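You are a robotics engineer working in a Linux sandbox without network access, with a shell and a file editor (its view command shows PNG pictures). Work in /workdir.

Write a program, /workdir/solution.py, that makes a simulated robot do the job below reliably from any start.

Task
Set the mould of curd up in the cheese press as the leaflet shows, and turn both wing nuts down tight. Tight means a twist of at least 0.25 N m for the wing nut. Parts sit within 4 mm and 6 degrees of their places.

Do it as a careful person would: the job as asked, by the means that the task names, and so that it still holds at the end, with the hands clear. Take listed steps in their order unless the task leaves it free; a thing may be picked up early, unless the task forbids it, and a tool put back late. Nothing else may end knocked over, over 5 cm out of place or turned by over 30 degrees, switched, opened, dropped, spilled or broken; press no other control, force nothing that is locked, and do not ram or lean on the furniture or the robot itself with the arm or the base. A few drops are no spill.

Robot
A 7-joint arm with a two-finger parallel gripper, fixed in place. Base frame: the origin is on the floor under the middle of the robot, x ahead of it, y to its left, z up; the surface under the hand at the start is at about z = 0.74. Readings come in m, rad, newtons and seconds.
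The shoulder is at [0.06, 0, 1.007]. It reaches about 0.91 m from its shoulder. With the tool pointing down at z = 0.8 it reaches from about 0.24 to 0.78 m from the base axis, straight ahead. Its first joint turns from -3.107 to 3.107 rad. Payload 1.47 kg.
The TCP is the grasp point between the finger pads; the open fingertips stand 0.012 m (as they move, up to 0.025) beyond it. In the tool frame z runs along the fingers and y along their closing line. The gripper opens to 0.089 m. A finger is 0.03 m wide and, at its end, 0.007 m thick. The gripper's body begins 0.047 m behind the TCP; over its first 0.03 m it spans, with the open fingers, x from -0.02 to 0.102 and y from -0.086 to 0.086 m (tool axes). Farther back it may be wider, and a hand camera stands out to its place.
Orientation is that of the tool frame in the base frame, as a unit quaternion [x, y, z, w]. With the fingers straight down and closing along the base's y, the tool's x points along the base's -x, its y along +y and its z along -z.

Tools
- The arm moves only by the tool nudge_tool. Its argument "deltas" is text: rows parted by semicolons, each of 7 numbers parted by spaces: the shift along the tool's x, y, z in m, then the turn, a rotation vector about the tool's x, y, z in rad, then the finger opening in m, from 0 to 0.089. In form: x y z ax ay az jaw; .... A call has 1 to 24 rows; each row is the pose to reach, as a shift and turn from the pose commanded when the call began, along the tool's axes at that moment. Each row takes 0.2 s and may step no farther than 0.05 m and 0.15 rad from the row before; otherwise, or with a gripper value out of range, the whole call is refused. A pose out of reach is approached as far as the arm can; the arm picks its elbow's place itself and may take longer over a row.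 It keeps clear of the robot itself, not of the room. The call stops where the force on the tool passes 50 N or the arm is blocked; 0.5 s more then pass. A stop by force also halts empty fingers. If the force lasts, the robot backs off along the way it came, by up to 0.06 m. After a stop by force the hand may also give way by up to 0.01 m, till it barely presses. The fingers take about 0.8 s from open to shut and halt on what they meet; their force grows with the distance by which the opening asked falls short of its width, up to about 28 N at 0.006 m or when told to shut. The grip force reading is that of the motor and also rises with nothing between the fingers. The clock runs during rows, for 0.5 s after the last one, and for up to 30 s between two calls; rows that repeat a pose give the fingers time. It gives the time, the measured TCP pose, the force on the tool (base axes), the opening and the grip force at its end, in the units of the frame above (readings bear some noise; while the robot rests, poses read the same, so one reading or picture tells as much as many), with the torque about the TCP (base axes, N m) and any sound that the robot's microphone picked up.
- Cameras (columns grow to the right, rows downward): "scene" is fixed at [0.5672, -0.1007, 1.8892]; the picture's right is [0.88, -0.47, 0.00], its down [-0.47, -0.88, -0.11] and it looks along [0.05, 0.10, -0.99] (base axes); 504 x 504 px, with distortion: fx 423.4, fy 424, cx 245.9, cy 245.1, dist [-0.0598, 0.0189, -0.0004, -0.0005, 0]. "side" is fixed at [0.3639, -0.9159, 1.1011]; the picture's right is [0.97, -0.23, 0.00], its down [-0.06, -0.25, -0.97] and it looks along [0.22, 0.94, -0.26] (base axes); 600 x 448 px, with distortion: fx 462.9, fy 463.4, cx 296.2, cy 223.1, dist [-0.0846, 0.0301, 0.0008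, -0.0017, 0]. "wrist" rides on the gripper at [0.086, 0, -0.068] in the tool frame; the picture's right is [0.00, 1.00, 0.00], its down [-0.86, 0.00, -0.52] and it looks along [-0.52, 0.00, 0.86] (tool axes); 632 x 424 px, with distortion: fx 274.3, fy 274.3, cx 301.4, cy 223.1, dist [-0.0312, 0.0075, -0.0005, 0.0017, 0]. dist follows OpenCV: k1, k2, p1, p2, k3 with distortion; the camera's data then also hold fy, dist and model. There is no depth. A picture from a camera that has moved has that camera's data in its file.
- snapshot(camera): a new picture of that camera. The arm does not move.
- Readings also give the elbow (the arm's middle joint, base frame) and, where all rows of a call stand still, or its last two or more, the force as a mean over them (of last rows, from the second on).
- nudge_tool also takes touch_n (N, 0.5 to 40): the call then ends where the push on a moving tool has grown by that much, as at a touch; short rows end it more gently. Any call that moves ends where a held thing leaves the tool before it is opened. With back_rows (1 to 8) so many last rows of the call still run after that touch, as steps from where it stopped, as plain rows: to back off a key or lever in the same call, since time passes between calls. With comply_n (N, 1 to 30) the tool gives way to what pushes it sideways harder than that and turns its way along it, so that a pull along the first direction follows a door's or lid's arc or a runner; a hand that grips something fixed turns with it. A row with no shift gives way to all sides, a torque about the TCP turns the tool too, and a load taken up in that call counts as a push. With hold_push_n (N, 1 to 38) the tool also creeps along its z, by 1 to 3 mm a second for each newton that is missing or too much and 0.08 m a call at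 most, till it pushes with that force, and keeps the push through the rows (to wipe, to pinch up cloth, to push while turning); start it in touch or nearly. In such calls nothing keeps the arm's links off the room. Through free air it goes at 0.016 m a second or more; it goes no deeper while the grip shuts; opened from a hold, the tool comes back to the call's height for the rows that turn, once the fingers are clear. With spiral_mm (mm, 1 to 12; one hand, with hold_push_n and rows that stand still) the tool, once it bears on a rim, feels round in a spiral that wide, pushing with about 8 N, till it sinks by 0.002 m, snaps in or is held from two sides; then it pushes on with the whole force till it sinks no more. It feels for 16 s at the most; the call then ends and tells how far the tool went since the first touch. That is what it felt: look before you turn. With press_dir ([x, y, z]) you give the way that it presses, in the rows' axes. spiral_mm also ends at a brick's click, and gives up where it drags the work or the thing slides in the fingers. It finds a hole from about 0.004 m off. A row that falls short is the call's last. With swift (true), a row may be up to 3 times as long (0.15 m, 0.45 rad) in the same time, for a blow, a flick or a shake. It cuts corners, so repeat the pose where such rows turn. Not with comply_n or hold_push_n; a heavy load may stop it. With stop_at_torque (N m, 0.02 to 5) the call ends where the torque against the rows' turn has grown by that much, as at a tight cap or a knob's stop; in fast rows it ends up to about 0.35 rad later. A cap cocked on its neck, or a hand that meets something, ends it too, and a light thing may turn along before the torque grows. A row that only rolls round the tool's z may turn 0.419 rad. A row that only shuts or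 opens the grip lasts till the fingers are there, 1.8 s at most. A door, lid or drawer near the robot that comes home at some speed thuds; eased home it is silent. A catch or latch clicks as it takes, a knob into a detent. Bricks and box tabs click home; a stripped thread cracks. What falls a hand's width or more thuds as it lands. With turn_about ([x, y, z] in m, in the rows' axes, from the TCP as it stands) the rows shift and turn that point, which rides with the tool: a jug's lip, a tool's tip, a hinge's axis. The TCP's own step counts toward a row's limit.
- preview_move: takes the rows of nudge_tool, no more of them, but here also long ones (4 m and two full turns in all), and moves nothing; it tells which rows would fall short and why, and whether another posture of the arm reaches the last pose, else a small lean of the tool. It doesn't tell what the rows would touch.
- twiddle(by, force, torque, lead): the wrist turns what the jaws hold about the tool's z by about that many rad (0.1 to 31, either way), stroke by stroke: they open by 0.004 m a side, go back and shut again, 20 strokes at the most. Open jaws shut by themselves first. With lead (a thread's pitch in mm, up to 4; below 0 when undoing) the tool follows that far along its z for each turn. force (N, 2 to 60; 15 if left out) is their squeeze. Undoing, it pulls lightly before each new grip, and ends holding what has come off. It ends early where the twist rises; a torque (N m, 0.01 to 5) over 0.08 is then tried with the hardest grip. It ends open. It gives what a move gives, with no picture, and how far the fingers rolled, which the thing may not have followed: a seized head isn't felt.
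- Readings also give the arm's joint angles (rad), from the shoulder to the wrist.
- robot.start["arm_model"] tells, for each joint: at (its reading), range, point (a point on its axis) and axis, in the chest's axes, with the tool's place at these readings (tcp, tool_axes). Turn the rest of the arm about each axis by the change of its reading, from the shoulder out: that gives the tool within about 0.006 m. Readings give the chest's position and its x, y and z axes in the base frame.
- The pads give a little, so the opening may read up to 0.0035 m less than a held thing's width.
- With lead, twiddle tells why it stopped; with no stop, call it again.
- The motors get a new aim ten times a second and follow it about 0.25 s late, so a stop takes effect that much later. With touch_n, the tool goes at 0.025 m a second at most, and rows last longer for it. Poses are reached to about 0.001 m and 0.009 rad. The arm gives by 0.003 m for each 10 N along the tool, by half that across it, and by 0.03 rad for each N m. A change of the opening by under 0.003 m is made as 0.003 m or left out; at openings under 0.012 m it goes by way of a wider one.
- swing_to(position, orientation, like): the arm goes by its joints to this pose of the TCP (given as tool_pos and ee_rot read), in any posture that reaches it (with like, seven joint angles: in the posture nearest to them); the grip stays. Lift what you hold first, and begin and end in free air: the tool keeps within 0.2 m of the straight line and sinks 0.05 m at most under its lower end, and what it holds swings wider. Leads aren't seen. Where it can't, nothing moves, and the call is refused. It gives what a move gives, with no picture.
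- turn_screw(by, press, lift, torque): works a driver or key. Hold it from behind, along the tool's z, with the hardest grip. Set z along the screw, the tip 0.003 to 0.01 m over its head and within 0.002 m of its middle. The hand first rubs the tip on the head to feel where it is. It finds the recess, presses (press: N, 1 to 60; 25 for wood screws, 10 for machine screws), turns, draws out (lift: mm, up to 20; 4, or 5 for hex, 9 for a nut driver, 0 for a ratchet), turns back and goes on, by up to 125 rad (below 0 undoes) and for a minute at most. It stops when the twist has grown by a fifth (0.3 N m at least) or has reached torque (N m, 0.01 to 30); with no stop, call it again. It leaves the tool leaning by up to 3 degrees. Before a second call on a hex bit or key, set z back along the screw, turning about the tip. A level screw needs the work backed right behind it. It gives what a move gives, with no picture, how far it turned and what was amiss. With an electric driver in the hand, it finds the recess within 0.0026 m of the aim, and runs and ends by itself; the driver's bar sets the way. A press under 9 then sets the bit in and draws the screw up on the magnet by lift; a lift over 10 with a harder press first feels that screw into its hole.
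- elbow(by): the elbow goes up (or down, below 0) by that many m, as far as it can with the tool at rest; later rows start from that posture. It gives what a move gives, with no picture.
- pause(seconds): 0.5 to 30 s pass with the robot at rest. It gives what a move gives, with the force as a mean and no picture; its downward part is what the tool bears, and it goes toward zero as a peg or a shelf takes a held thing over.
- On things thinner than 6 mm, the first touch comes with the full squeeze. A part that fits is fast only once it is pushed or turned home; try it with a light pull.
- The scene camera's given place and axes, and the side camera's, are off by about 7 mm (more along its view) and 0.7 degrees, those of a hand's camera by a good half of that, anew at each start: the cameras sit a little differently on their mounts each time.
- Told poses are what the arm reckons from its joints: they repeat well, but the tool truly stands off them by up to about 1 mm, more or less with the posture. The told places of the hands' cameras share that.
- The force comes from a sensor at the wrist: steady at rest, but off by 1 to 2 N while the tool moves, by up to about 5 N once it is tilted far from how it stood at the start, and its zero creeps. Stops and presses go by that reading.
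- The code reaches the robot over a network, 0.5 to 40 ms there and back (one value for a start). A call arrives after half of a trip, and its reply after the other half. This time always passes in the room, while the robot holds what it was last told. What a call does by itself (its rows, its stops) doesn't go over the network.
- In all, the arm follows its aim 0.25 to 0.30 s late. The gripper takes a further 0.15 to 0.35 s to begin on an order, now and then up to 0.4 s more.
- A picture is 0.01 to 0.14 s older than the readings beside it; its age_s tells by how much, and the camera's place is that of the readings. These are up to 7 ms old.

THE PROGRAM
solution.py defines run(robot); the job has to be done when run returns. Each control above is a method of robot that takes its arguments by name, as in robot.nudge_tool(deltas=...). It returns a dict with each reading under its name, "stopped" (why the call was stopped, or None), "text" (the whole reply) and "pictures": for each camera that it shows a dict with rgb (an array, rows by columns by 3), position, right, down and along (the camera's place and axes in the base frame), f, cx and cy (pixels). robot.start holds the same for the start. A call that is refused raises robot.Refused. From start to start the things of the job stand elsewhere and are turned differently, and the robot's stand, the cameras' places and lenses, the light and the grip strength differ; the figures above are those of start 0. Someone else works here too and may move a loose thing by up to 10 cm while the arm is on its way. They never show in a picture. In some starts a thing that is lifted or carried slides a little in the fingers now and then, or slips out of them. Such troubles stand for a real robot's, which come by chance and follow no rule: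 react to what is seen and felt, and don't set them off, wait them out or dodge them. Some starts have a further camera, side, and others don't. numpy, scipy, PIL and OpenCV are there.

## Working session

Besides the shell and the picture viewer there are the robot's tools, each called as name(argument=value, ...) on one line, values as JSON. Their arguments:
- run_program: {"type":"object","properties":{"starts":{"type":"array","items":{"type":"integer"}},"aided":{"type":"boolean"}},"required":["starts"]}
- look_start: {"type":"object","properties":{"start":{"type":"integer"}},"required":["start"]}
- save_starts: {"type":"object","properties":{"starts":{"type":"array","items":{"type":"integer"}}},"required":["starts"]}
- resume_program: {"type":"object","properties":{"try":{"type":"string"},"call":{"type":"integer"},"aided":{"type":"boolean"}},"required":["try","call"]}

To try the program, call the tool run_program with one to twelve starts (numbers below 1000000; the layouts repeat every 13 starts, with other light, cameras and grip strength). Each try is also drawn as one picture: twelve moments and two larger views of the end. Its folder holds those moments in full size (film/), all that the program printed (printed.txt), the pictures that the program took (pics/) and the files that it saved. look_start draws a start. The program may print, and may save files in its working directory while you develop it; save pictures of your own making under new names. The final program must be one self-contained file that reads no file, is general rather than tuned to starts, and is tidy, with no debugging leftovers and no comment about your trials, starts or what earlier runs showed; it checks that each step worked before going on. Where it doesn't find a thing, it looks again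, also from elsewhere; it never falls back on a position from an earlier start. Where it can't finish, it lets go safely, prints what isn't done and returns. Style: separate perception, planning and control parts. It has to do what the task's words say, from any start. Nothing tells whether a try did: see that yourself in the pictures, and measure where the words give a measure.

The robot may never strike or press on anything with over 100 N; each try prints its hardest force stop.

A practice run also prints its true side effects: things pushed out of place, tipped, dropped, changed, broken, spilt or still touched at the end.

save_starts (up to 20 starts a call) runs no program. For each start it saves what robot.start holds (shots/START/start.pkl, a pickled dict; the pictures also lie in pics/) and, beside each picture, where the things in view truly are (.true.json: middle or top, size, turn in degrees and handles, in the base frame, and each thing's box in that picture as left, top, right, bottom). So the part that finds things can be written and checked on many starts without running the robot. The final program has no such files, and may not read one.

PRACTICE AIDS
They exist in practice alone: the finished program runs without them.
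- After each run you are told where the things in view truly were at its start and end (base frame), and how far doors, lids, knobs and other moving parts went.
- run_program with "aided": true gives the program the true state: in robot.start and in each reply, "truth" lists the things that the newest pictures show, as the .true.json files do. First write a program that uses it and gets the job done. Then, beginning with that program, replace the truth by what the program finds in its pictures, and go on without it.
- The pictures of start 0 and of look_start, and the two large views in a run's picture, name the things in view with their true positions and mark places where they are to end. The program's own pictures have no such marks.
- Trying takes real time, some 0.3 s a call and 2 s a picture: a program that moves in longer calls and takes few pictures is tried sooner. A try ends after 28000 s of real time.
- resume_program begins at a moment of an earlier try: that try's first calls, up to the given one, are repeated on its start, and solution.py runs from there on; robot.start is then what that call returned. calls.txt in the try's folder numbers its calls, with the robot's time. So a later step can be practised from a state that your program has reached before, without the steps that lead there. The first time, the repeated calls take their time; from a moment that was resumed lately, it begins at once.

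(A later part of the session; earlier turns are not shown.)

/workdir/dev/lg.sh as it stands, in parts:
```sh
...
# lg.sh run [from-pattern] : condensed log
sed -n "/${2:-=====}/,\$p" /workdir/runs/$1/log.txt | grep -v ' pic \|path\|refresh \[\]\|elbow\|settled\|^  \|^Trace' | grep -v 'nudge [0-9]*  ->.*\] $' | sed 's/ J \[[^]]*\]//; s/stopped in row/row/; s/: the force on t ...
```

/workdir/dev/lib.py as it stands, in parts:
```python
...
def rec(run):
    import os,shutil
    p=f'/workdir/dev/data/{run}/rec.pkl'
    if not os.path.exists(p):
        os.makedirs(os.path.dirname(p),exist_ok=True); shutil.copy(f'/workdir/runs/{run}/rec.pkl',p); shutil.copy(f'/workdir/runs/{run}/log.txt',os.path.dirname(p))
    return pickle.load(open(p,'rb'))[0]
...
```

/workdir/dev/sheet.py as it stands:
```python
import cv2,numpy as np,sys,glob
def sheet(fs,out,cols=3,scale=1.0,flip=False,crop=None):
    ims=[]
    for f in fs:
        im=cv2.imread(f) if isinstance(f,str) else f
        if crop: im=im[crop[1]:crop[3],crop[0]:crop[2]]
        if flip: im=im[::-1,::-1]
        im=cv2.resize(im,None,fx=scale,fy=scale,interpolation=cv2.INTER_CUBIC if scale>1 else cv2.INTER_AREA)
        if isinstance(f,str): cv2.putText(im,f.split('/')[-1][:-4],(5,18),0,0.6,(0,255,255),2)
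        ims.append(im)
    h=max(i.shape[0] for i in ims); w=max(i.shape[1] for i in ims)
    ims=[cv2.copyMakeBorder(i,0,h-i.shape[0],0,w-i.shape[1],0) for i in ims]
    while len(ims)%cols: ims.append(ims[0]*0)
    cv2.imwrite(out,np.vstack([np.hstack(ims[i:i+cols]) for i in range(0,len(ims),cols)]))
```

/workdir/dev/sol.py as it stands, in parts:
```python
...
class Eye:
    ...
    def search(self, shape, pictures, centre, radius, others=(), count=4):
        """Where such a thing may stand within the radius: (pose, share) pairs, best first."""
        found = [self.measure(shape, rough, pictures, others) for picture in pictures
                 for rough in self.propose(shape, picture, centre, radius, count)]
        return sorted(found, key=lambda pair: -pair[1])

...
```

run_program(starts=[0,1,2,3,4,6,7,8,9,10,11,12], aided=true)

```text
start 0: the program ran to its end; ended at 425 s after 282 calls; force stops 0; side effects: none; picture: runs/012_start0/film.png
truly, at the start (base frame, m): cheese press base middle [0.616, 0.015, 0.864], turned -98.0 degrees; whey cup middle [0.548, 0.225, 0.757], turned -103.0 degrees; whey tray middle [0.714, 0.239, 0.749], turned -101.0 degrees; cheese mould middle [0.688, 0.389, 0.776], turned -111.0 degrees; mould follower middle [0.425, 0.182, 0.758], turned -125.0 degrees; pusher block middle [0.446, 0.338, 0.764], turned -102.0 degrees; press bar middle [0.464, -0.247, 0.748], turned -113.0 degrees; press spring middle [0.697, -0.174, 0.768], turned -82.0 degrees; thrust washer middle [0.659, -0.205, 0.752], turned -82.0 degrees; press bar middle [0.569, -0.237, 0.748], turned -82.0 degrees; press spring middle [0.705, -0.229, 0.768], turned -82.0 degrees; thrust washer middle [0.667, -0.265, 0.752],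 turned -82.0 degrees; wing nut middle [0.721, -0.312, 0.761], turned -82.0 degrees; wing nut middle [0.681, -0.353, 0.761], turned -82.0 degrees; peg board middle [0.691, -0.261, 0.752], turned -82.0 degrees
truly, at the end (base frame, m): cheese press base middle [0.616, 0.015, 0.864], turned -98.0 degrees; whey cup middle [0.559, 0.023, 0.772], turned -141.0 degrees; whey tray middle [0.633, 0.013, 0.801], turned -98.0 degrees; cheese mould middle [0.647, 0.011, 0.832], turned -79.0 degrees; mould follower middle [0.647, 0.012, 0.856], turned -147.0 degrees; pusher block middle [0.614, 0.234, 0.764], turned 120.0 degrees; press bar middle [0.464, -0.247, 0.748], turned -113.0 degrees; press spring middle [0.697, -0.174, 0.768], turned -82.0 degrees; thrust washer middle [0.659, -0.205, 0.752], turned -82.0 degrees; press bar middle [0.569, -0.237, 0.748], turned -82.0 degrees; press spring middle [0.705, -0.229, 0.768], turned -82.0 degrees; thrust washer middle [0.667, -0.265, 0.752], turned -82.0 degrees; wing nut middle [0.721, -0.312, 0.761], turned -82.0 degrees; wing nut middle [0.681, -0.353, 0.761], turned -82.0 degrees
Trying again: the arm was stopped on its way (stopped in row 8: the held thing left the tool; the commanded pose is now the measured one).
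Trying again: the pusher block did not go down to its seat.
Trying again: the pusher block did not go down to its seat.
Trying again: the pusher block did not go down to its seat.
Trying again: the pusher block did not go down to its seat.
Trying again: the arm was stopped on its way (stopped in row 1: the held thing left the tool; the commanded pose is now the measured one).
Trying again: the pusher block did not go down to its seat.
Not done: a step went wrong again and again.

start 1: the program ran to its end; ended at 321 s after 220 calls; force stops 0; side effects: none; picture: runs/012_start1/film.png
truly, at the start (base frame, m): cheese press base middle [0.665, 0.02, 0.864], turned -106.0 degrees; whey cup middle [0.48, 0.068, 0.757], turned -106.0 degrees; whey tray middle [0.773, 0.236, 0.749], turned -66.0 degrees; cheese mould middle [0.677, 0.39, 0.776], turned -78.0 degrees; mould follower middle [0.486, 0.297, 0.758], turned -93.0 degrees; pusher block middle [0.474, 0.383, 0.764], turned -79.0 degrees; press bar middle [0.4, -0.104, 0.748], turned -111.0 degrees; press spring middle [0.735, -0.162, 0.768], turned -98.0 degrees; thrust washer middle [0.69, -0.181, 0.752], turned -98.0 degrees; press bar middle [0.493, -0.203, 0.748], turned -88.0 degrees; press spring middle [0.727, -0.216, 0.768], turned -98.0 degrees; thrust washer middle [0.681, -0.24, 0.752], turned -98.0 degrees; wing nut middle [0.719, -0.301, 0.761], turned -98.0 degrees; wing nut middle [0.67, -0.329, 0.761], turned -98.0 degrees; peg board middle [0.705, -0.244, 0.752], turned -98.0 degrees
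truly, at the end (base frame, m): cheese press base middle [0.665, 0.02, 0.864], turned -106.0 degrees; whey cup middle [0.609, 0.035, 0.772], turned -137.0 degrees; whey tray middle [0.681, 0.014, 0.801], turned -106.0 degrees; cheese mould middle [0.694, 0.01, 0.832], turned -40.0 degrees; mould follower middle [0.462, 0.119, 0.758], turned -109.0 degrees; pusher block middle [0.474, 0.383, 0.764], turned -79.0 degrees; press bar middle [0.4, -0.104, 0.748], turned -111.0 degrees; press spring middle [0.735, -0.162, 0.768], turned -98.0 degrees; thrust washer middle [0.69, -0.181, 0.752], turned -98.0 degrees; press bar middle [0.493, -0.203, 0.748], turned -88.0 degrees; press spring middle [0.727, -0.216, 0.768], turned -98.0 degrees; thrust washer middle [0.681, -0.24, 0.752], turned -98.0 degrees; wing nut middle [0.719, -0.301, 0.761], turned -98.0 degrees; wing nut middle [0.67, -0.329, 0.761], turned -98.0 degrees; peg board middle [0.705, -0.244, 0.752], turned -98.0 degrees
Trying again: the arm was stopped on its way (stopped in row 11: the held thing left the tool; the commanded pose is now the measured one).
Trying again: the arm was stopped on its way (it fell short).
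Trying again: the arm was stopped on its way (it fell short).
Trying again: the arm was stopped on its way (it fell short).
Trying again: the arm was stopped on its way (it fell short).
Trying again: the arm was stopped on its way (it fell short).
Trying again: the arm was stopped on its way (it fell short).
Not done: a step went wrong again and again.

start 2: the program ran to its end; ended at 163 s after 101 calls; force stops 0; side effects: press follower is still touched; picture: runs/012_start2/film.png
truly, at the start (base frame, m): cheese press base middle [0.62, 0.09, 0.864], turned -74.0 degrees; whey cup middle [0.43, 0.242, 0.757], turned -81.0 degrees; whey tray middle [0.649, 0.316, 0.749], turned -80.0 degrees; cheese mould middle [0.681, 0.477, 0.776], turned -117.0 degrees; mould follower middle [0.408, 0.335, 0.758], turned -69.0 degrees; pusher block middle [0.447, 0.494, 0.764], turned -96.0 degrees; press bar middle [0.485, -0.178, 0.748], turned -100.0 degrees; press spring middle [0.707, -0.093, 0.768], turned -85.0 degrees; thrust washer middle [0.667, -0.121, 0.752], turned -85.0 degrees; press bar middle [0.58, -0.17, 0.748], turned -85.0 degrees; press spring middle [0.712, -0.147, 0.768], turned -85.0 degrees; thrust washer middle [0.672, -0.181, 0.752], turned -85.0 degrees; wing nut middle [0.723, -0.232, 0.761], turned -85.0 degrees; wing nut middle [0.681, -0.271, 0.761], turned -85.0 degrees; peg board middle [0.696, -0.179, 0.752], turned -85.0 degrees
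truly, at the end (base frame, m): cheese press base middle [0.62, 0.09, 0.864], turned -74.0 degrees; whey cup middle [0.565, 0.074, 0.772], turned -96.0 degrees; whey tray middle [0.636, 0.094, 0.801], turned -74.0 degrees; cheese mould middle [0.649, 0.098, 0.832], turned -146.0 degrees; mould follower middle [0.542, 0.305, 0.825], turned -91.0 degrees; pusher block middle [0.447, 0.494, 0.764], turned -96.0 degrees; press bar middle [0.485, -0.178, 0.748], turned -100.0 degrees; press spring middle [0.707, -0.093, 0.768], turned -85.0 degrees; thrust washer middle [0.667, -0.121, 0.752], turned -85.0 degrees; press bar middle [0.58, -0.17, 0.748], turned -85.0 degrees; press spring middle [0.712, -0.147, 0.768], turned -85.0 degrees; thrust washer middle [0.672, -0.181, 0.752], turned -85.0 degrees; wing nut middle [0.723, -0.232, 0.761], turned -85.0 degrees; wing nut middle [0.681, -0.271, 0.761], turned -85.0 degrees
Trying again: the arm was stopped on its way (it fell short).
Not done: the arm was stopped on its way (it fell short).

start 3: the program ran to its end; ended at 846 s after 478 calls; force stops 0; side effects: none; picture: runs/012_start3/film.png
truly, at the start (base frame, m): cheese press base middle [0.558, 0.1, 0.864], turned -74.0 degrees; whey cup middle [0.392, 0.193, 0.757], turned -89.0 degrees; whey tray middle [0.626, 0.317, 0.749], turned -87.0 degrees; cheese mould middle [0.638, 0.454, 0.776], turned -74.0 degrees; mould follower middle [0.403, 0.359, 0.758], turned -123.0 degrees; pusher block middle [0.539, 0.464, 0.764], turned -74.0 degrees; press bar middle [0.468, -0.149, 0.748], turned -103.0 degrees; press spring middle [0.725, -0.094, 0.768], turned -79.0 degrees; thrust washer middle [0.688, -0.127, 0.752], turned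 -79.0 degrees; press bar middle [0.596, -0.176, 0.748], turned -96.0 degrees; press spring middle [0.735, -0.148, 0.768], turned -79.0 degrees; thrust washer middle [0.7, -0.186, 0.752], turned -79.0 degrees; wing nut middle [0.756, -0.231, 0.761], turned -79.0 degrees; wing nut middle [0.718, -0.274, 0.761], turned -79.0 degrees
truly, at the end (base frame, m): cheese press base middle [0.557, 0.102, 0.864], turned -78.0 degrees; whey cup middle [0.501, 0.089, 0.772], turned -106.0 degrees; whey tray middle [0.573, 0.107, 0.801], turned -77.0 degrees; cheese mould middle [0.586, 0.11, 0.831], turned -107.0 degrees; mould follower middle [0.587, 0.11, 0.855], turned -171.0 degrees; pusher block middle [0.587, 0.11, 0.873], turned -48.0 degrees; press bar middle [0.585, 0.109, 0.905], turned -78.0 degrees; press spring middle [0.566, 0.189, 0.933], turned -52.0 degrees; thrust washer middle [0.568, 0.189, 0.973], turned -51.0 degrees; press bar middle [0.585, 0.109, 0.961], turned -78.0 degrees; press spring middle [0.602, 0.029, 0.933], turned -67.0 degrees; thrust washer middle [0.603, 0.029, 0.973], turned -67.0 degrees; wing nut middle [0.604, 0.029, 0.991], turned -3.0 degrees; wing nut middle [0.569, 0.189, 0.99], turned -22.0 degrees
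Done.

start 4: the program ran to its end; ended at 123 s after 71 calls; force stops 0; side effects: none; picture: runs/012_start4/film.png
truly, at the start (base frame, m): cheese press base middle [0.634, -0.018, 0.864], turned -102.0 degrees; whey cup middle [0.475, 0.073, 0.757], turned -128.0 degrees; whey tray middle [0.719, 0.187, 0.749], turned -85.0 degrees; cheese mould middle [0.703, 0.343, 0.776], turned -71.0 degrees; mould follower middle [0.463, 0.18, 0.758], turned -96.0 degrees; pusher block middle [0.558, 0.397, 0.764], turned -91.0 degrees; press bar middle [0.436, -0.218, 0.748], turned -95.0 degrees; press spring middle [0.726, -0.23, 0.768], turned -121.0 degrees; thrust washer middle [0.677, -0.23, 0.752], turned -121.0 degrees; press bar middle [0.533, -0.266, 0.748], turned -95.0 degrees; press spring middle [0.698, -0.277, 0.768], turned -121.0 degrees; thrust washer middle [0.646, -0.281, 0.752], turned -121.0 degrees; wing nut middle [0.658, -0.352, 0.761], turned -121.0 degrees; wing nut middle [0.601, -0.359, 0.761], turned -121.0 degrees
truly, at the end (base frame, m): cheese press base middle [0.634, -0.018, 0.864], turned -102.0 degrees; whey cup middle [0.533, 0.07, 0.762], turned 165.0 degrees; whey tray middle [0.719, 0.187, 0.749], turned -85.0 degrees; cheese mould middle [0.703, 0.343, 0.776], turned -71.0 degrees; mould follower middle [0.463, 0.18, 0.758], turned -96.0 degrees; pusher block middle [0.558, 0.397, 0.764], turned -91.0 degrees; press bar middle [0.436, -0.218, 0.748], turned -95.0 degrees; press spring middle [0.726, -0.23, 0.768], turned -121.0 degrees; thrust washer middle [0.677, -0.23, 0.752], turned -121.0 degrees; press bar middle [0.533, -0.266, 0.748], turned -95.0 degrees; press spring middle [0.698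, -0.277, 0.768], turned -121.0 degrees; thrust washer middle [0.646, -0.281, 0.752], turned -121.0 degrees; wing nut middle [0.658, -0.352, 0.761], turned -121.0 degrees; wing nut middle [0.601, -0.359, 0.761], turned -121.0 degrees
Trying again: the arm was stopped on its way (stopped in row 11: the held thing left the tool; the commanded pose is now the measured one).
Trying again: the whey cup did not come up.
Not done: a whey cup is nowhere to be seen.

start 6: the program ran to its end; ended at 879 s after 479 calls; force stops 0; side effects: none; picture: runs/012_start6/film.png
truly, at the start (base frame, m): cheese press base middle [0.573, 0.094, 0.864], turned -86.0 degrees; whey cup middle [0.524, 0.247, 0.757], turned -101.0 degrees; whey tray middle [0.677, 0.327, 0.749], turned -93.0 degrees; cheese mould middle [0.644, 0.451, 0.776], turned -87.0 degrees; mould follower middle [0.398, 0.275, 0.758], turned -105.0 degrees; pusher block middle [0.529, 0.509, 0.764], turned -59.0 degrees; press bar middle [0.441, -0.144, 0.748], turned -96.0 degrees; press spring middle [0.723, -0.078, 0.768], turned -91.0 degrees; thrust washer middle [0.681, -0.103, 0.752], turned -91.0 degrees; press bar middle [0.548, -0.169, 0.748], turned -68.0 degrees; press spring middle [0.723, -0.133, 0.768], turned -91.0 degrees; thrust washer middle [0.68, -0.163, 0.752], turned -91.0 degrees; wing nut middle [0.726, -0.218, 0.761], turned -91.0 degrees; wing nut middle [0.68, -0.253, 0.761], turned -91.0 degrees
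truly, at the end (base frame, m): cheese press base middle [0.572, 0.096, 0.864], turned -90.0 degrees; whey cup middle [0.514, 0.095, 0.772], turned -130.0 degrees; whey tray middle [0.588, 0.097, 0.801], turned -90.0 degrees; cheese mould middle [0.601, 0.096, 0.831], turned -133.0 degrees; mould follower middle [0.602, 0.096, 0.855], turned -135.0 degrees; pusher block middle [0.603, 0.096, 0.873], turned -164.0 degrees; press bar middle [0.602, 0.097, 0.905], turned 91.0 degrees; press spring middle [0.601, 0.18, 0.933], turned -75.0 degrees; thrust washer middle [0.601, 0.179, 0.973], turned -60.0 degrees; press bar middle [0.601, 0.097, 0.961], turned 91.0 degrees; press spring middle [0.602, 0.016, 0.933], turned -75.0 degrees; thrust washer middle [0.602, 0.014, 0.973], turned -74.0 degrees; wing nut middle [0.602, 0.014, 0.991], turned 20.0 degrees; wing nut middle [0.601, 0.178, 0.99], turned 126.0 degrees
Done.

start 7: the program ran to its end; ended at 175 s after 118 calls; force stops 0; side effects: press follower is still touched; picture: runs/012_start7/film.png
truly, at the start (base frame, m): cheese press base middle [0.579, -0.053, 0.864], turned -103.0 degrees; whey cup middle [0.43, 0.064, 0.757], turned -113.0 degrees; whey tray middle [0.728, 0.147, 0.749], turned -121.0 degrees; cheese mould middle [0.773, 0.31, 0.776], turned -106.0 degrees; mould follower middle [0.576, 0.236, 0.758], turned -91.0 degrees; pusher block middle [0.477, 0.262, 0.764], turned -75.0 degrees; press bar middle [0.352, -0.221, 0.748], turned -65.0 degrees; press spring middle [0.668, -0.274, 0.768], turned -100.0 degrees; thrust washer middle [0.622, -0.291, 0.752], turned -100.0 degrees; press bar middle [0.52, -0.327, 0.748], turned -89.0 degrees; press spring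 middle [0.659, -0.328, 0.768], turned -100.0 degrees; thrust washer middle [0.612, -0.35, 0.752], turned -100.0 degrees; wing nut middle [0.648, -0.412, 0.761], turned -100.0 degrees; wing nut middle [0.598, -0.439, 0.761], turned -100.0 degrees
truly, at the end (base frame, m): cheese press base middle [0.579, -0.053, 0.864], turned -103.0 degrees; whey cup middle [0.523, -0.039, 0.772], turned -142.0 degrees; whey tray middle [0.596, -0.056, 0.801], turned -103.0 degrees; cheese mould middle [0.608, -0.059, 0.832], turned -149.0 degrees; mould follower middle [0.575, 0.236, 0.85], turned -91.0 degrees; pusher block middle [0.477, 0.262, 0.764], turned -75.0 degrees; press bar middle [0.352, -0.221, 0.748], turned -65.0 degrees; press spring middle [0.668, -0.274, 0.768], turned -100.0 degrees; thrust washer middle [0.622, -0.291, 0.752], turned -100.0 degrees; press bar middle [0.52, -0.327, 0.748], turned -89.0 degrees; press spring middle [0.659, -0.328, 0.768], turned -100.0 degrees; thrust washer middle [0.612, -0.35, 0.752], turned -100.0 degrees; wing nut middle [0.648, -0.412, 0.761], turned -100.0 degrees; wing nut middle [0.598, -0.439, 0.761], turned -100.0 degrees
Trying again: the fingers did not close on the whey cup.
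Trying again: the arm was stopped on its way (it fell short).
Not done: the arm was stopped on its way (it fell short).

start 8: the program ran to its end; ended at 635 s after 385 calls; force stops 0; side effects: none; picture: runs/012_start8/film.png
truly, at the start (base frame, m): cheese press base middle [0.591, -0.042, 0.864], turned -101.0 degrees; whey cup middle [0.428, 0.111, 0.757], turned -70.0 degrees; whey tray middle [0.814, 0.101, 0.749], turned -135.0 degrees; cheese mould middle [0.72, 0.27, 0.776], turned -95.0 degrees; mould follower middle [0.659, 0.15, 0.758], turned -98.0 degrees; pusher block middle [0.494, 0.368, 0.764], turned -129.0 degrees; press bar middle [0.377, -0.165, 0.748], turned -70.0 degrees; press spring middle [0.651, -0.241, 0.768], turned -101.0 degrees; thrust washer middle [0.605, -0.258, 0.752], turned -101.0 degrees; press bar middle [0.477, -0.302, 0.748], turned -105.0 degrees; press spring middle [0.641, -0.295, 0.768], turned -101.0 degrees; thrust washer middle [0.594, -0.317, 0.752], turned -101.0 degrees; wing nut middle [0.628, -0.38, 0.761], turned -101.0 degrees; wing nut middle [0.577, -0.405, 0.761], turned -101.0 degrees; peg board middle [0.617, -0.321, 0.752], turned -101.0 degrees
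truly, at the end (base frame, m): cheese press base middle [0.589, -0.044, 0.864], turned -101.0 degrees; whey cup middle [0.533, -0.033, 0.772], turned -96.0 degrees; whey tray middle [0.607, -0.047, 0.801], turned -101.0 degrees; cheese mould middle [0.619, -0.049, 0.832], turned -121.0 degrees; mould follower middle [0.619, -0.048, 0.856], turned -124.0 degrees; pusher block middle [0.619, -0.049, 0.874], turned -125.0 degrees; press bar middle [0.619, -0.051, 0.906], turned 79.0 degrees; press spring middle [0.635, 0.03, 0.934], turned -82.0 degrees; thrust washer middle [0.635, 0.031, 0.974], turned -78.0 degrees; press bar middle [0.619, -0.05, 0.962], turned 79.0 degrees; press spring middle [0.604, -0.131, 0.934], turned -83.0 degrees; thrust washer middle [0.603, -0.13, 0.974], turned -82.0 degrees; wing nut middle [0.603, -0.13, 0.998], turned -80.0 degrees; wing nut middle [0.635, 0.031, 0.992], turned 95.0 degrees
Trying again: the arm was stopped on its way (stopped in row 4: the held thing left the tool; the commanded pose is now the measured one).
Not done: a wing nut is nowhere to be seen.

start 9: the program ran to its end; ended at 726 s after 403 calls; force stops 0; side effects: none; picture: runs/012_start9/film.png
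truly, at the start (base frame, m): cheese press base middle [0.646, 0.08, 0.864], turned -85.0 degrees; whey cup middle [0.509, 0.227, 0.757], turned -77.0 degrees; whey tray middle [0.702, 0.282, 0.749], turned -72.0 degrees; cheese mould middle [0.643, 0.434, 0.776], turned -102.0 degrees; mould follower middle [0.456, 0.382, 0.758], turned -115.0 degrees; pusher block middle [0.487, 0.494, 0.764], turned -49.0 degrees; press bar middle [0.503, -0.183, 0.748], turned -101.0 degrees; press spring middle [0.718, -0.108, 0.768], turned -96.0 degrees; thrust washer middle [0.674, -0.129, 0.752], turned -96.0 degrees; press bar middle [0.589, -0.171, 0.748], turned -86.0 degrees; press spring middle [0.712, -0.163, 0.768], turned -96.0 degrees; thrust washer middle [0.667, -0.188, 0.752], turned -96.0 degrees; wing nut middle [0.707, -0.248, 0.761], turned -96.0 degrees; wing nut middle [0.658, -0.278, 0.761], turned -96.0 degrees
truly, at the end (base frame, m): cheese press base middle [0.647, 0.078, 0.864], turned -84.0 degrees; whey cup middle [0.591, 0.072, 0.772], turned -100.0 degrees; whey tray middle [0.664, 0.08, 0.801], turned -83.0 degrees; cheese mould middle [0.677, 0.082, 0.832], turned -143.0 degrees; mould follower middle [0.677, 0.082, 0.856], turned -139.0 degrees; pusher block middle [0.678, 0.081, 0.874], turned -27.0 degrees; press bar middle [0.678, 0.081, 0.906], turned 96.0 degrees; press spring middle [0.668, 0.163, 0.932], turned -75.0 degrees; thrust washer middle [0.668, 0.163, 0.972], turned -66.0 degrees; press bar middle [0.677, 0.081, 0.963], turned 97.0 degrees; press spring middle [0.688, 0.001, 0.936], turned -75.0 degrees; thrust washer middle [0.686, 0.0, 0.977], turned -84.0 degrees; wing nut middle [0.686, 0.0, 0.998], turned -132.0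 degrees; wing nut middle [0.668, 0.163, 0.99], turned -89.0 degrees
Trying again: the arm was stopped on its way (stopped in row 5: the held thing left the tool; the commanded pose is now the measured one).
Not done: a wing nut is nowhere to be seen.

start 10: the program ran to its end; ended at 549 s after 383 calls; force stops 0; side effects: none; picture: runs/012_start10/film.png
truly, at the start (base frame, m): cheese press base middle [0.631, -0.012, 0.864], turned -113.0 degrees; whey cup middle [0.576, 0.173, 0.757], turned -117.0 degrees; whey tray middle [0.722, 0.188, 0.749], turned -89.0 degrees; cheese mould middle [0.804, 0.322, 0.776], turned -119.0 degrees; mould follower middle [0.594, 0.291, 0.758], turned -77.0 degrees; pusher block middle [0.649, 0.393, 0.764], turned -96.0 degrees; press bar middle [0.419, -0.153, 0.748], turned -118.0 degrees; press spring middle [0.689, -0.243, 0.768], turned -101.0 degrees; thrust washer middle [0.643, -0.259, 0.752], turned -101.0 degrees; press bar middle [0.509, -0.285, 0.748], turned -105.0 degrees; press spring middle [0.678, -0.297, 0.768], turned -101.0 degrees; thrust washer middle [0.631, -0.318, 0.752], turned -101.0 degrees; wing nut middle [0.665, -0.381, 0.761], turned -101.0 degrees; wing nut middle [0.614, -0.407, 0.761], turned -101.0 degrees; peg board middle [0.654, -0.323, 0.752], turned -101.0 degrees
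truly, at the end (base frame, m): cheese press base middle [0.634, -0.009, 0.864], turned -113.0 degrees; whey cup middle [0.581, 0.015, 0.772], turned 174.0 degrees; whey tray middle [0.649, -0.015, 0.801], turned -113.0 degrees; cheese mould middle [0.661, -0.019, 0.832], turned -171.0 degrees; mould follower middle [0.66, -0.019, 0.856], turned -116.0 degrees; pusher block middle [0.661, -0.019, 0.874], turned -89.0 degrees; press bar middle [0.662, -0.021, 0.906], turned -113.0 degrees; press spring middle [0.694, 0.055, 0.934], turned -80.0 degrees; thrust washer middle [0.693, 0.055, 0.974], turned -64.0 degrees; press bar middle [0.662, -0.021, 0.962], turned 67.0 degrees; press spring middle [0.63, -0.096, 0.934], turned -80.0 degrees; thrust washer middle [0.629, -0.096, 0.974], turned -82.0 degrees; wing nut middle [0.665, -0.381, 0.761], turned -101.0 degrees; wing nut middle [0.694, 0.055, 0.998], turned -66.0 degrees; peg board middle [0.654, -0.323, 0.752], turned -101.0 degrees; leaflet middle [0.87, -0.404, 0.873], turned -95.0 degrees
Trying again: the arm was stopped on its way (stopped in row 11: the held thing left the tool; the commanded pose is now the measured one).
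Trying again: the mould did not come up.
Trying again: the arm was stopped on its way (stopped in row 7: the held thing left the tool; the commanded pose is now the measured one).
Not done: a wing nut is nowhere to be seen.

start 11: the program ran to its end; ended at 338 s after 229 calls; force stops 0; side effects: none; picture: runs/012_start11/film.png
truly, at the start (base frame, m): cheese press base middle [0.644, -0.03, 0.864], turned -112.0 degrees; whey cup middle [0.492, 0.111, 0.757], turned -73.0 degrees; whey tray middle [0.728, 0.178, 0.749], turned -87.0 degrees; cheese mould middle [0.736, 0.314, 0.776], turned -111.0 degrees; mould follower middle [0.559, 0.257, 0.758], turned -96.0 degrees; pusher block middle [0.528, 0.354, 0.764], turned -103.0 degrees; press bar middle [0.452, -0.282, 0.748], turned -80.0 degrees; press spring middle [0.653, -0.224, 0.768], turned -86.0 degrees; thrust washer middle [0.612, -0.252, 0.752], turned -86.0 degrees; press bar middle [0.54, -0.269, 0.748], turned -98.0 degrees; press spring middle [0.657, -0.279, 0.768], turned -86.0 degrees; thrust washer middle [0.617, -0.312, 0.752], turned -86.0 degrees; wing nut middle [0.667, -0.363, 0.761], turned -86.0 degrees; wing nut middle [0.625, -0.401, 0.761], turned -86.0 degrees
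truly, at the end (base frame, m): cheese press base middle [0.644, -0.03, 0.864], turned -112.0 degrees; whey cup middle [0.591, -0.008, 0.772], turned -111.0 degrees; whey tray middle [0.66, -0.036, 0.801], turned -112.0 degrees; cheese mould middle [0.673, -0.04, 0.832], turned -163.0 degrees; mould follower middle [0.673, -0.04, 0.856], turned -133.0 degrees; pusher block middle [0.673, -0.04, 0.874], turned -96.0 degrees; press bar middle [0.672, -0.041, 0.906], turned 67.0 degrees; press spring middle [0.702, 0.034, 0.934], turned -72.0 degrees; thrust washer middle [0.612, -0.252, 0.752], turned -86.0 degrees; press bar middle [0.54, -0.269, 0.748], turned -98.0 degrees; press spring middle [0.74, -0.195, 0.752], turned -122.0 degrees; thrust washer middle [0.617, -0.312, 0.752], turned -86.0 degrees; wing nut middle [0.667, -0.363, 0.761], turned -86.0 degrees; wing nut middle [0.625, -0.401, 0.761], turned -86.0 degrees
Trying again: the arm was stopped on its way (stopped in row 11: the held thing left the tool; the commanded pose is now the measured one).
Not done: a spring is nowhere to be seen.

start 12: the program ran to its end; ended at 795 s after 492 calls; force stops 0; side effects: none; picture: runs/012_start12/film.png
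truly, at the start (base frame, m): cheese press base middle [0.671, -0.095, 0.864], turned -105.0 degrees; whey cup middle [0.586, 0.087, 0.757], turned -139.0 degrees; whey tray middle [0.772, 0.094, 0.749], turned -111.0 degrees; cheese mould middle [0.73, 0.244, 0.776], turned -121.0 degrees; mould follower middle [0.475, 0.155, 0.758], turned -99.0 degrees; pusher block middle [0.617, 0.312, 0.764], turned -121.0 degrees; press bar middle [0.338, -0.242, 0.748], turned -105.0 degrees; press spring middle [0.689, -0.33, 0.768], turned -126.0 degrees; thrust washer middle [0.64, -0.325, 0.752], turned -126.0 degrees; press bar middle [0.458, -0.35, 0.748], turned -132.0 degrees; press spring middle [0.656, -0.374, 0.768], turned -126.0 degrees; thrust washer middle [0.605, -0.374, 0.752], turned -126.0 degrees; wing nut middle [0.609, -0.445, 0.761], turned -126.0 degrees; wing nut middle [0.552, -0.447, 0.761], turned -126.0 degrees
truly, at the end (base frame, m): cheese press base middle [0.671, -0.095, 0.864], turned -105.0 degrees; whey cup middle [0.616, -0.08, 0.772], turned -168.0 degrees; whey tray middle [0.689, -0.099, 0.801], turned -105.0 degrees; cheese mould middle [0.702, -0.103, 0.832], turned -150.0 degrees; mould follower middle [0.703, -0.103, 0.856], turned -113.0 degrees; pusher block middle [0.704, -0.103, 0.874], turned -106.0 degrees; press bar middle [0.701, -0.102, 0.962], turned 75.0 degrees; press spring middle [0.679, -0.183, 0.934], turned -111.0 degrees; thrust washer middle [0.68, -0.183, 0.974], turned -112.0 degrees; press bar middle [0.7, -0.103, 0.906], turned 75.0 degrees; press spring middle [0.721, -0.024, 0.934], turned -95.0 degrees; thrust washer middle [0.722, -0.024, 0.974], turned -102.0 degrees; wing nut middle [0.702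, -0.424, 0.751], turned -64.0 degrees; wing nut middle [0.721, -0.024, 0.992], turned 87.0 degrees
Trying again: the arm was stopped on its way (stopped in row 7: the held thing left the tool; the commanded pose is now the measured one).
Trying again: the press bar did not go down to its seat.
Trying again: the press bar did not go down to its seat.
Trying again: the press bar did not go down to its seat.
Trying again: the arm was stopped on its way (stopped in row 22: the held thing left the tool; the commanded pose is now the measured one).
Not done: a wing nut is nowhere to be seen.
```

```bash
cd /workdir/dev
python - <<'E'
from lib import *
import glob
for r in sorted(glob.glob('/workdir/runs/012_*')): rec(r.split('/')[-1])
E
cd ../runs; grep -H ' cpu ' 012*/log.txt | tr '\n' ' '; for s in 0 1 4 10 11 12; do echo "--- $s"; grep -B2 'STOP.*left the\|did not come' 012_start$s/log.txt | grep -v MISHAP | sed 's/ J \[[^]]*\]//; s/ M \[[^]]*\]//; s/array//g; s/: the held.*command//' | cut -c1-170; done
```

```text
012_start0/log.txt:[282] cpu 29 real 440 012_start1/log.txt:[220] cpu 27 real 318 012_start10/log.txt:[383] cpu 39 real 580 012_start11/log.txt:[229] cpu 28 real 344 012_start12/log.txt:[492] cpu 40 real 896 012_start2/log.txt:[101] cpu 21 real 188 012_start3/log.txt:[478] cpu 33 real 1245 012_start4/log.txt:[71] cpu 21 real 154 012_start6/log.txt:[479] cpu 35 real 1358 012_start7/log.txt:[118] cpu 21 real 208 012_start8/log.txt:[385] cpu 41 real 796 012_start9/log.txt:[403] cpu 40 real 1014 --- 0
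[79]     nudge 6  -> [687.3 388.1 873.3] F [ 0.1  0.3 -2.6] gap 81.9 t 122 
[79] path [([687., 388., 885.]), ([547.,  26., 888.]), ([646.,  11., 888.])] 0.2s
[80]     nudge 21  -> [629.7 243.1 886. ] F [0.  0.4 0.1] gap 71.7 t 124 STOP stopped in row 8e heard: thud
--
[254]     nudge 5  -> [611.  232.6 852.4] F [0.3 0.3 0. ] gap 49.6 t 381 
[254] path [([611., 233., 882.]), ([548.,  24., 955.]), ([647.,  10., 955.])] 0.1s
[255]     nudge 16  -> [611.5 232.9 856. ] F [0.2 0.2 0.1] gap 41.1 t 382 STOP stopped in row 1e
--- 1
[77]     nudge 6  -> [676.8 389.1 873. ] F [-1.7 -0.3 -3.3] gap 82.0 t 121 
[77] path [([677., 389., 886.]), ([597.,  38., 889.]), ([693.,  10., 889.])] 0.2s
[78]     nudge 20  -> [624.4 157.  886.1] F [-1.7  0.1 -0.8] gap 71.6 t 124 STOP stopped in row 11 heard: thud
--- 4
[28]     nudge 5  -> [474.1  72.6 836.4] F [0.5 0.1 0. ] gap 44.4 t 59 
[28] path [([474.,  73., 864.]), ([480.,  16., 864.]), ([578.,  -6., 818.])] 0.0s
[29]     nudge 12  -> [545.7   1.6 833. ] F [-0.1  0.   0. ] gap 33.2 t 62 STOP stopped in row 11
--
[45] pic 13 
[45] confirm whey cup True 0.56 d [0.2 0.  0. ]  err[-0.1 -0.2 -0.6]
[46]     nudge 5  -> [518.7   8.8 836.8] F [0.5 0.2 0.1] gap 36.0 t 81 STOP stopped in row 5e
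--- 10
[31]     nudge 5  -> [576.3 171.5 837.4] F [ 0.5  0.3 -0.4] gap 43.5 t 58 
[31] path [([576., 172., 864.]), ([485.,  49., 864.]), ([577.,  10., 818.])] 0.1s
[32]     nudge 14  -> [515.3  34.5 848. ] F [ 0.1  0.1 -0.1] gap 34.9 t 61 STOP stopped in row 11
--
[94] pic 23 
[94] confirm mould True 0.44 d [-0.   0.3  0. ]  err[ 0.3 -0.5  0.9]
[95]     nudge 6  -> [803.3 320.1 875.4] F [1.3 0.6 0.3] gap 71.0 t 137 STOP stopped in row 6e
--
[357]     nudge 11 {'touch_n': 6} -> [ 690.8   52.  1013.8] F [-2.8  1.1 -4.6] gap 20.8 t 496 
[357] path [([ 691.,   52., 1037.]), ([ 692.,   51., 1041.]), ([ 692.,   51., 1041.])] 0.1s
[358]     nudge 24  -> [ 691.4   52.5 1035.9] F [ 0.   0.  -0.7] gap 13.1 t 498 STOP stopped in row 7e
--- 11
[204]     nudge 5  -> [ 651.  -274.7  856. ] F [ 0.2 -0.8 -0.2] gap 22.9 t 304 
[204] path [([ 651., -275., 1018.]), ([ 635., -116., 1058.]), ([ 635., -116., 1058.])] 0.3s
[205]     nudge 15  -> [ 643.1 -203.5 1036.9] F [ 0.1 -0.3  0.1] gap 11.8 t 306 STOP stopped in row 11 heard: thud
--- 12
[148]     nudge 4  -> [ 331.6 -265.2  820.1] F [-0.2  0.2 -0.6] gap 34.0 t 217 
[148] path [([ 332., -265.,  858.]), ([ 597., -101., 1038.]), ([ 694., -127., 1038.])] 0.2s
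[149]     nudge 21  -> [ 405.2 -220.3  907.7] F [-0.1  0.1 -0.1] gap 26.4 t 219 STOP stopped in row 7e
--
[467]     nudge 5  -> [ 610.  -441.5  838.5] F [ 0.1  0.2 -0.4] gap 20.8 t 753 
[467] path [([ 604., -436.,  929.]), ([ 679., -183., 1039.]), ([ 679., -183., 1039.])] 0.1s
[468]     nudge 24  -> [ 646.3 -291.2  991.7] F [0.4 0.1 0.4] gap 11.2 t 758 STOP stopped in row 22 heard: thud
```

```bash
cd /workdir/runs; for s in 0 1 2 3 4 6 7 8 9 10 11 12; do echo "--- $s"; awk '/=====/{n=$3" "$4} /LOAD/{print n, $0}' 012_start$s/log.txt | python3 -c "
import sys,re
for l in sys.stdin:
    m=re.search(r'err\[(.*?)\]',l)
    e=[float(x) for x in m.group(1).split()] if m else [99]
    if max(map(abs,e))>1.7 or 'TILT' in l: print(l.strip())
"; done; grep -B3 -m1 'MISHAP.*fell short' 012_start{1,2,7}/log.txt | sed 's/array//g' | cut -c1-200
```

```text
--- 0
follower 207 [124] pic 29 LOAD err[0.5 0.6 5.8]
--- 1
--- 2
--- 3
spring 288 [179] pic 40 LOAD err[ 1.   0.3 -0.9] TILT 1
wing nut [355] pic 70 LOAD err[ 0.3 -0.7 -1.3] yaw 4.8 TILT 1
--- 4
--- 6
spring 296 [192] pic 41 LOAD err[ 0.7  1.2 -0.9] TILT 1
--- 7
--- 8
--- 9
spring 277 [185] pic 41 LOAD err[ 1.3  0.2 -0.4] TILT 1
--- 10
whey cup [51] pic 14 LOAD err[ 1.2 -2.3  0.8]
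whey tray [74] pic 19 LOAD err[ 0.7 -2.6  0.5] yaw -0.1
mould 162 [113] pic 28 LOAD err[ 0.9 -1.7  1.9]
--- 11
press bar [158] pic 35 LOAD err[0.6 0.4 0.6] yaw 0.6 TILT 2
--- 12
spring 445 [303] pic 62 LOAD err[ 0.3 -0.4 -2.1]
012_start1/log.txt-[121]     nudge 5  -> [486.6 297.2 840.8] F [-0.5 -0.8 -0.4] M [11. -5. -2.] gap 18.0 t 178 J [ 0.2  0.9  0.7  1.2  2.5 -1.2 -2.7] 
012_start1/log.txt-[121] path [([487., 297., 906.]), ([599.,  38., 932.]), ([695.,  10., 932.])] 0.2s
012_start1/log.txt-[122]     nudge 20  -> [609.6  34.4 931.6] F [ 0.1 -0.3  0. ] M [3. 2. 0.] gap 18.0 t 182 J [-0.   1.1  0.7  0.4  2.5 -1.6 -2.9] 
012_start1/log.txt:[122] MISHAP the arm was stopped on its way (it fell short)
--
012_start2/log.txt-[98]     nudge 5  -> [408.2 334.9 841.3] F [ 0.2 -0.1 -0.4] M [ 2.  5. -1.] gap 18.0 t 153 J [-1.7 -1.1  1.9  1.5 -2.1 -1.3  2.4] 
012_start2/log.txt-[98] path [([408., 335., 871.]), ([485.,  54., 932.]), ([648., 100., 932.])] 0.2s
012_start2/log.txt-[99]     nudge 21  -> [604.3  87.1 931.6] F [ 0.4 -0.3 -0.6] M [4. 6. 1.] gap 18.0 t 158 J [-2.8 -1.2  2.1  0.5 -2.3 -1.7  3. ] 
012_start2/log.txt:[99] MISHAP the arm was stopped on its way (it fell short)
--
012_start7/log.txt-[115]     nudge 5  -> [576.4 236.6 841.8] F [-0.2  0.  -0.5] M [-1. -3.  0.] gap 18.1 t 172 J [ 0.3  1.2  0.7  0.5  2.5 -1.5 -3. ] 
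012_start7/log.txt-[115] path [([576., 237., 942.]), ([511., -36., 942.]), ([608., -59., 933.])] 0.3s
012_start7/log.txt-[116]     nudge 22  -> [575.9 236.1 864.1] F [ 0.3  0.3 -0.4] M [-4.  4. -1.] gap 18.1 t 174 J [ 0.2  1.3  1.3  0.5  2.  -1.6 -2.9] 
012_start7/log.txt:[116] MISHAP the arm was stopped on its way (it fell short)
```

```bash
cd /workdir/runs; c(){ sed 's/array//g; s/: the force on the tool changed.*/ touch/; s/stopped in row/row/; s/nudge//; s/  */ /g' | cut -c1-${1:-170}; }; grep -A300 -m1 'twist 0.[1-9]' 012_start3/log.txt | grep 'stroke\|press \|stop_at\|nudge 3 ' | sed 's/ J \[[^]]*\]//' | c | head -32; echo; for s in 8 9; do grep -B6 -m1 'STOP.*left the' 012_start$s/log.txt | sed 's/ J \[[^]]*\]//' | c; done; echo; sed -n '/===== mould/,/===== foll/p' 012_start2/log.txt | grep -o 'nudge [0-9]*\|J \[.*\]' | paste - - | uniq | c
```

```text
[436] stroke -0.082 twist 0.5 z 989.9
[438] press True 0.85 d [-0.6 0.3 0. ] -0.03 err[-0.1 -0.1 -0.8] yaw -0.4
[446] 23 {'stop_at_torque': 0.45} -> [ 608.5 29.4 1004.3] F [ 0.7 1.2 -0.2] M [-3. -1. 39.] gap 20.9 t 802 STOP row 17: the torque grew by the amount asked; the 
[447] 3 -> [ 608.5 29.5 1004.3] F [ 0.5 0.1 -0.3] M [ 3. 14. 52.] gap 21.1 t 803 
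[448] stroke 0.082 twist 0.51 z 989.9
[450] press True 0.55 d [0.2 0.6 0. ] -0.09 err[ 0.2 0.4 -0.8] yaw -0.5
[459] 24 {'stop_at_torque': 0.45} -> [ 564.9 187.9 1003.8] F [ 4.1 0.1 -0.6] M [ 0. -3. 35.] gap 20.9 t 820 STOP row 2: the torque grew by the amount asked; the c
[460] 3 -> [ 564.8 187.9 1003.8] F [ 2.9 0.6 -0.4] M [-1. 1. 35.] gap 20.9 t 821 
[461] stroke -0.082 twist 0.35 z 989.9
[463] press False 0.3 d [0. 0. 0.] 0.00 err[ 1.2 -0.6 -0.8] yaw 1.5
[472] 8 {'stop_at_torque': 0.45} -> [ 605.7 28.5 1004.4] F [-4. -0.6 0. ] M [-9. 3. 70.] gap 22.4 t 838 STOP row 3: the torque grew by the amount asked; the c
[473] 3 -> [ 605.7 28.7 1004.4] F [-5. -1.3 0.5] M [-2. -2. 89.] gap 22.8 t 840 
[474] stroke 0.082 twist 0.88 z 989.9
[476] press False 0.2 d [0. 0. 0.] 0.00 err[ 0.2 -1.6 -0.8] yaw 3.5

[356] 1 -> [ 605. -127.4 1017.8] F [ 0.3 0. -0.7] M [-1. 4. -1.] gap 20.9 t 576 
[357] 1 -> [ 605.4 -128.4 1018.6] F [ 0.2 0. -0.8] M [-3. 3. 0.] gap 20.9 t 577 
[358] 20 {'touch_n': 4} -> [ 604.6 -128.6 1013.2] F [-0.1 0.2 -0.4] M [-4. 3. -1.] gap 20.9 t 580 STOP row 11 touch
[359] 23 {'hold_push_n': 3} -> [ 605. -127.4 1012.5] F [-1.3 3. 2.6] M [0. 9. 3.] gap 20.9 t 585 
[360] 11 {'touch_n': 6} -> [ 605. -127.3 1012.5] F [ 1.8 2.4 -5. ] M [3. 2. 2.] gap 20.9 t 588 
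[360] path [([ 605., -127., 1035.]), ([ 605., -128., 1040.]), ([ 605., -128., 1040.])] 0.1s
[361] 24 -> [ 605.4 -127.6 1035.9] F [ 0.1 0. -0.3] M [-1. 4. -1.] gap 12.1 t 589 STOP row 4: the held thing left the tool; the commande
[373] 3 -> [ 683.3 1.7 1019.2] F [ 0.6 -1. -0.6] M [17. 8. 0.] gap 20.9 t 659 
[374] 1 -> [ 684.1 2.8 1018.2] F [ 0.8 -0.5 -0.8] M [9. 9. 1.] gap 20.9 t 659 
[375] 20 {'touch_n': 4} -> [ 683.9 2.8 1012.9] F [ 0.8 -0.6 -0.1] M [ 8. 10. 1.] gap 20.9 t 664 STOP row 18 touch
[376] 23 {'hold_push_n': 3} -> [ 683.7 0.9 1012.1] F [-1.3 -3.3 2.4] M [16. 10. 6.] gap 20.9 t 669 
[377] 11 {'touch_n': 6} -> [ 683.8 0.9 1012.1] F [ 0.8 -3.2 -4. ] M [ 8. -1. 5.] gap 20.9 t 671 
[377] path [([ 684., 1., 1035.]), ([ 684., 3., 1040.]), ([ 684., 3., 1040.])] 0.1s
[378] 24 -> [ 684.2 1.3 1036.5] F [ 0.6 -0.1 -0.4] M [1. 7. 1.] gap 10.8 t 673 STOP row 5: the held thing left the tool; the commande

 17	J [ 0.5 0.8 0.2 1.5 0. 0.1 -0.2]
 1	J [ 0.5 0.8 0.2 1.5 0. 0.1 -0.2]
 4	J [ 0.5 0.9 0.2 1.5 0. 0. -0.2]
 1	J [ 0.5 0.9 0.2 1.5 0. 0. -0.2]
 15	J [ 0.5 1. 0.2 1.4 0. -0.1 -0.2]
 1	J [ 0.5 1. 0.2 1.4 0. -0.1 -0.2]
 1	J [ 0.5 1. 0.2 1.4 -0. -0.1 -0.2]
 6	J [ 0.5 0.8 0.2 1.5 0. 0.1 -0.2]
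 24	J [-0.2 0.2 0.3 2.5 -0.4 -0.3 0.1]
 2	J [-0.2 0.3 0.3 2.3 -0.3 -0.3 0.1]
 3	J [-0.1 0.4 0.2 2.3 -0.3 -0.3 0.1]
 1	J [-0.1 0.4 0.2 2.3 -0.3 -0.3 0.1]
 18	J [-0.1 0.4 0.2 2.3 -0.2 -0.4 0. ]
 1	J [-0.1 0.4 0.2 2.3 -0.2 -0.4 0. ]
 6	J [-0.4 0.2 0.5 2.3 -0.4 -0.1 0.2]
```

```bash
cd /workdir/runs; c(){ sed 's/array//g; s/: the force on the tool changed.*/ touch/; s/stopped in row/row/; s/nudge//; s/  */ /g' | cut -c1-${1:-170}; }; grep -B12 -m2 'MISHAP the press bar' 012_start12/log.txt | sed 's/ J \[[^]]*\]//' | grep -v 'path\|in_hand' | c;  echo; grep 'calib\|LOAD\|press T\|confirm' 012_start10/log.txt | head -24 | c; grep -B1 'LOAD' 012_start10/log.txt | grep -o 'J.*\]\|LOAD.*' | paste - - | c
```

```text
[166] pic 39 LOAD err[-0.7 -0.1 -0.5] yaw -0.2
[166] press True 0.96 d [3. 0.1 0. ] 0.10 err[ 3.2 -0. -0.9] yaw 0.2
[167] 3 -> [ 697.1 -127.2 1017. ] F [-0.1 0.1 -0.3] M [-3. -3. 0.] gap 34.0 t 246 
[168] 1 -> [ 697.6 -125.8 1016.2] F [ 0.3 0.1 -0.2] M [-1. 3. -1.] gap 34.0 t 246 
[169] 1 -> [ 696.2 -126.4 1016.1] F [-0.1 0.4 -0.1] M [ 4. -2. 1.] gap 34.0 t 247 
[170] 1 -> [ 697.3 -126.8 1016.1] F [ 0. 0.1 -0.1] M [ 4. -1. 0.] gap 34.0 t 248 
[171] 24 {'touch_n': 4} -> [ 697.3 -126.9 1015.7] F [0. 0.2 0.5] M [ 9. -3. -1.] gap 34.0 t 249 STOP row 5 touch
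[172] 3 {'hold_push_n': 3, 'spiral_mm': 3} -> [ 695.3 -127.9 1007.9] F [ 0.5 -0.1 0.6] M [ 8. 0. -5.] gap 34.0 t 259 STOP row 3: it sank and bears again, or is held from 
[172] TEXT clock: 258.7 | tool_pos: [0.6953, -0.1279, 1.0079] | ee_rot: [-0.599, 0.801, 0.006, 0.004] | force: [0.5, -0.1, 0.6] | mean force: [-0.48, -0.47, 2.15] | momen
[173] 24 {'touch_n': 4} -> [ 695.5 -128.2 1001.2] F [ 0.2 -0.4 -1. ] M [ 22. -12. 1.] gap 34.0 t 261 STOP row 10 touch
[173] MISHAP the press bar did not go down to its seat
--
[189] 24 -> [ 595.2 -111.8 1029.7] F [ 0.1 0.3 -0.5] M [-3. -1. 0.] gap 34.0 t 293 
[190] 5 -> [ 697.5 -127.7 1037.3] F [-0.2 0.5 -0.8] M [-10. -2. -1.] gap 34.0 t 295 
[191] pic 43 LOAD err[ 0.1 0.7 -0. ] yaw 0.3
[191] press True 0.94 d [-3.9 -0.1 0. ] 0.02 err[-0.6 -0.1 -0.9] yaw 0.2
[192] 3 -> [ 693.5 -127.7 1015.9] F [ 0.2 0. -0.4] M [-1. 2. -1.] gap 34.0 t 296 
[193] 1 -> [ 693.5 -127.7 1015.6] F [ 0. 0. -0.3] M [-1. -1. 0.] gap 34.0 t 297 
[194] 1 -> [ 692.4 -127.7 1015.3] F [-0.1 0.3 0. ] M [-5. -3. 0.] gap 34.0 t 297 
[195] 1 -> [ 692.7 -127.7 1016.2] F [ 0.1 0. -0.2] M [-1. 0. 0.] gap 34.0 t 298 
[196] 24 {'touch_n': 4} -> [ 693. -127.2 945.7] F [ 0.2 0.1 -0.5] M [-2. 2. -1.] gap 34.0 t 303 
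[197] 9 {'touch_n': 4} -> [ 692.9 -127. 927.2] F [ 0.3 -0.4 0.7] M [ 9. -2. -2.] gap 34.0 t 306 STOP row 9 touch
[197] MISHAP the press bar did not go down to its seat

[13] calibrate [ 3.2 3.8 -6.2] r[-0.4 0.1 -0. ] 0.84 err[ 0.4 -1.2 0.4] yaw 0.1
[18] confirm whey cup True 0.74 d [0. 0. 0.] err[ 0.9 -1.1 0.4]
[28] confirm whey cup True 0.58 d [ 0.6 -0.2 0. ] err[ 1.5 -1.3 0.4]
[30] confirm whey cup True 0.6 d [ 0.8 -0.3 0. ] err[ 1.7 -1.3 0.4]
[39] confirm whey cup True 0.72 d [0. 0. 0.] err[ 0.9 -0.9 0.4]
[46] confirm whey cup True 0.59 d [0.9 0. 0. ] err[ 1.8 -0.9 0.4]
[48] confirm whey cup True 0.62 d [ 1. -0.5 0. ] err[ 1.9 -0.4 0.4]
[51] pic 14 LOAD err[ 1.2 -2.3 0.8]
[51] press True 0.51 d [ 0.6 -0.8 0. ] -0.12 err[ 1. -1.9 0.4] yaw -0.0
[57] press True 0.52 d [0. 0.2 0. ] 0.02 err[ 1.1 -1.7 0.4] yaw -0.0
[57] confirm whey cup True 0.77 d [-1. 0.2 0. ] err[ 0.9 -1.3 0.8]
[60] confirm whey tray True 0.74 d [ 0. -0. 0.] err[ 0.8 -1.7 0.7] yaw 0.4
[69] confirm whey tray True 0.67 d [1.2 0.4 0. ] err[ 2. -1.2 0.7] yaw 0.0
[71] confirm whey tray True 0.71 d [ 1. -0.7 0. ] err[ 1.9 -2.4 0.7] yaw -0.7
[74] pic 19 LOAD err[ 0.7 -2.6 0.5] yaw -0.1
[74] press True 0.59 d [-0.1 -0.1 0. ] -0.02 err[ 0.9 -1.8 0.4] yaw -0.1
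[79] press True 0.64 d [-0.1 0.1 0. ] -0.01 err[ 0.8 -1.7 0.4] yaw -0.1
[79] confirm whey tray True 0.6 d [-0.2 1.3 0. ] err[ 0.2 -1. 1. ] yaw 0.3
[82] confirm mould True 0.83 d [0. 0. 0.] err[ 0.4 -0.8 0.9]
[92] confirm mould True 0.49 d [-0.2 0.3 0. ] err[ 0.2 -0.5 0.9]
[94] confirm mould True 0.44 d [-0. 0.3 0. ] err[ 0.3 -0.5 0.9]
[101] confirm mould True 0.85 d [0. 0. 0.] err[ 0.7 -0.9 0.9]
[108] confirm mould True 0.47 d [-0.5 0.6 0. ] err[ 0.2 -0.3 0.9]
[110] confirm mould True 0.47 d [0. 0.2 0. ] err[ 0.7 -0.6 0.9]
J [ 0.1 0.4 -0.1 2. 0. 0.7 0.4]	LOAD err[ 1.2 -2.3 0.8]
J [ 0.2 0.2 -0.1 2.2 -0.2 0.5 0.6]	LOAD err[ 0.7 -2.6 0.5] yaw -0.1
J [ 0.9 0.5 -0.9 2.3 0.1 -0.2 0.5]	LOAD err[ 0.9 -1.7 1.9]
J [-0. 0.5 -0. 1.5 -0. 1.2 0.1]	LOAD err[ 0.9 -0.8 1.4]
J [-0.1 0.4 0.1 1.6 0. 1.1 -0.7]	LOAD err[ 0.9 -0.9 1.2]
J [-0.1 0.5 0.1 1.2 -0.1 1.5 -1.1]	LOAD err[-0.4 -0.8 0.9] yaw 0.2
J [ 0.1 0.2 0. 1.6 0. 1. -0.1]	LOAD err[ 0.6 -1.2 1. ]
J [-0.1 0.1 -0.1 1.8 0. 0.9 -0. ]	LOAD err[-0.5 -1. 1.1]
J [-0.1 0.5 0.1 1.2 -0.1 1.5 -1.1]	LOAD err[-0.3 -0.6 1.2] yaw 0.2
J [ 0.1 0.6 -0. 1. 0. 1.5 -0. ]	LOAD err[-0.1 -0.2 0.7]
J [-0.1 0.4 -0.1 1.4 0. 1.4 -0.1]	LOAD err[-0.3 -0.3 0.8]
J [-0.1 0.6 0.2 1. -0.1 1.6 -1.5]	LOAD err[-0.2 -0.9 -0. ] yaw 5.6
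```

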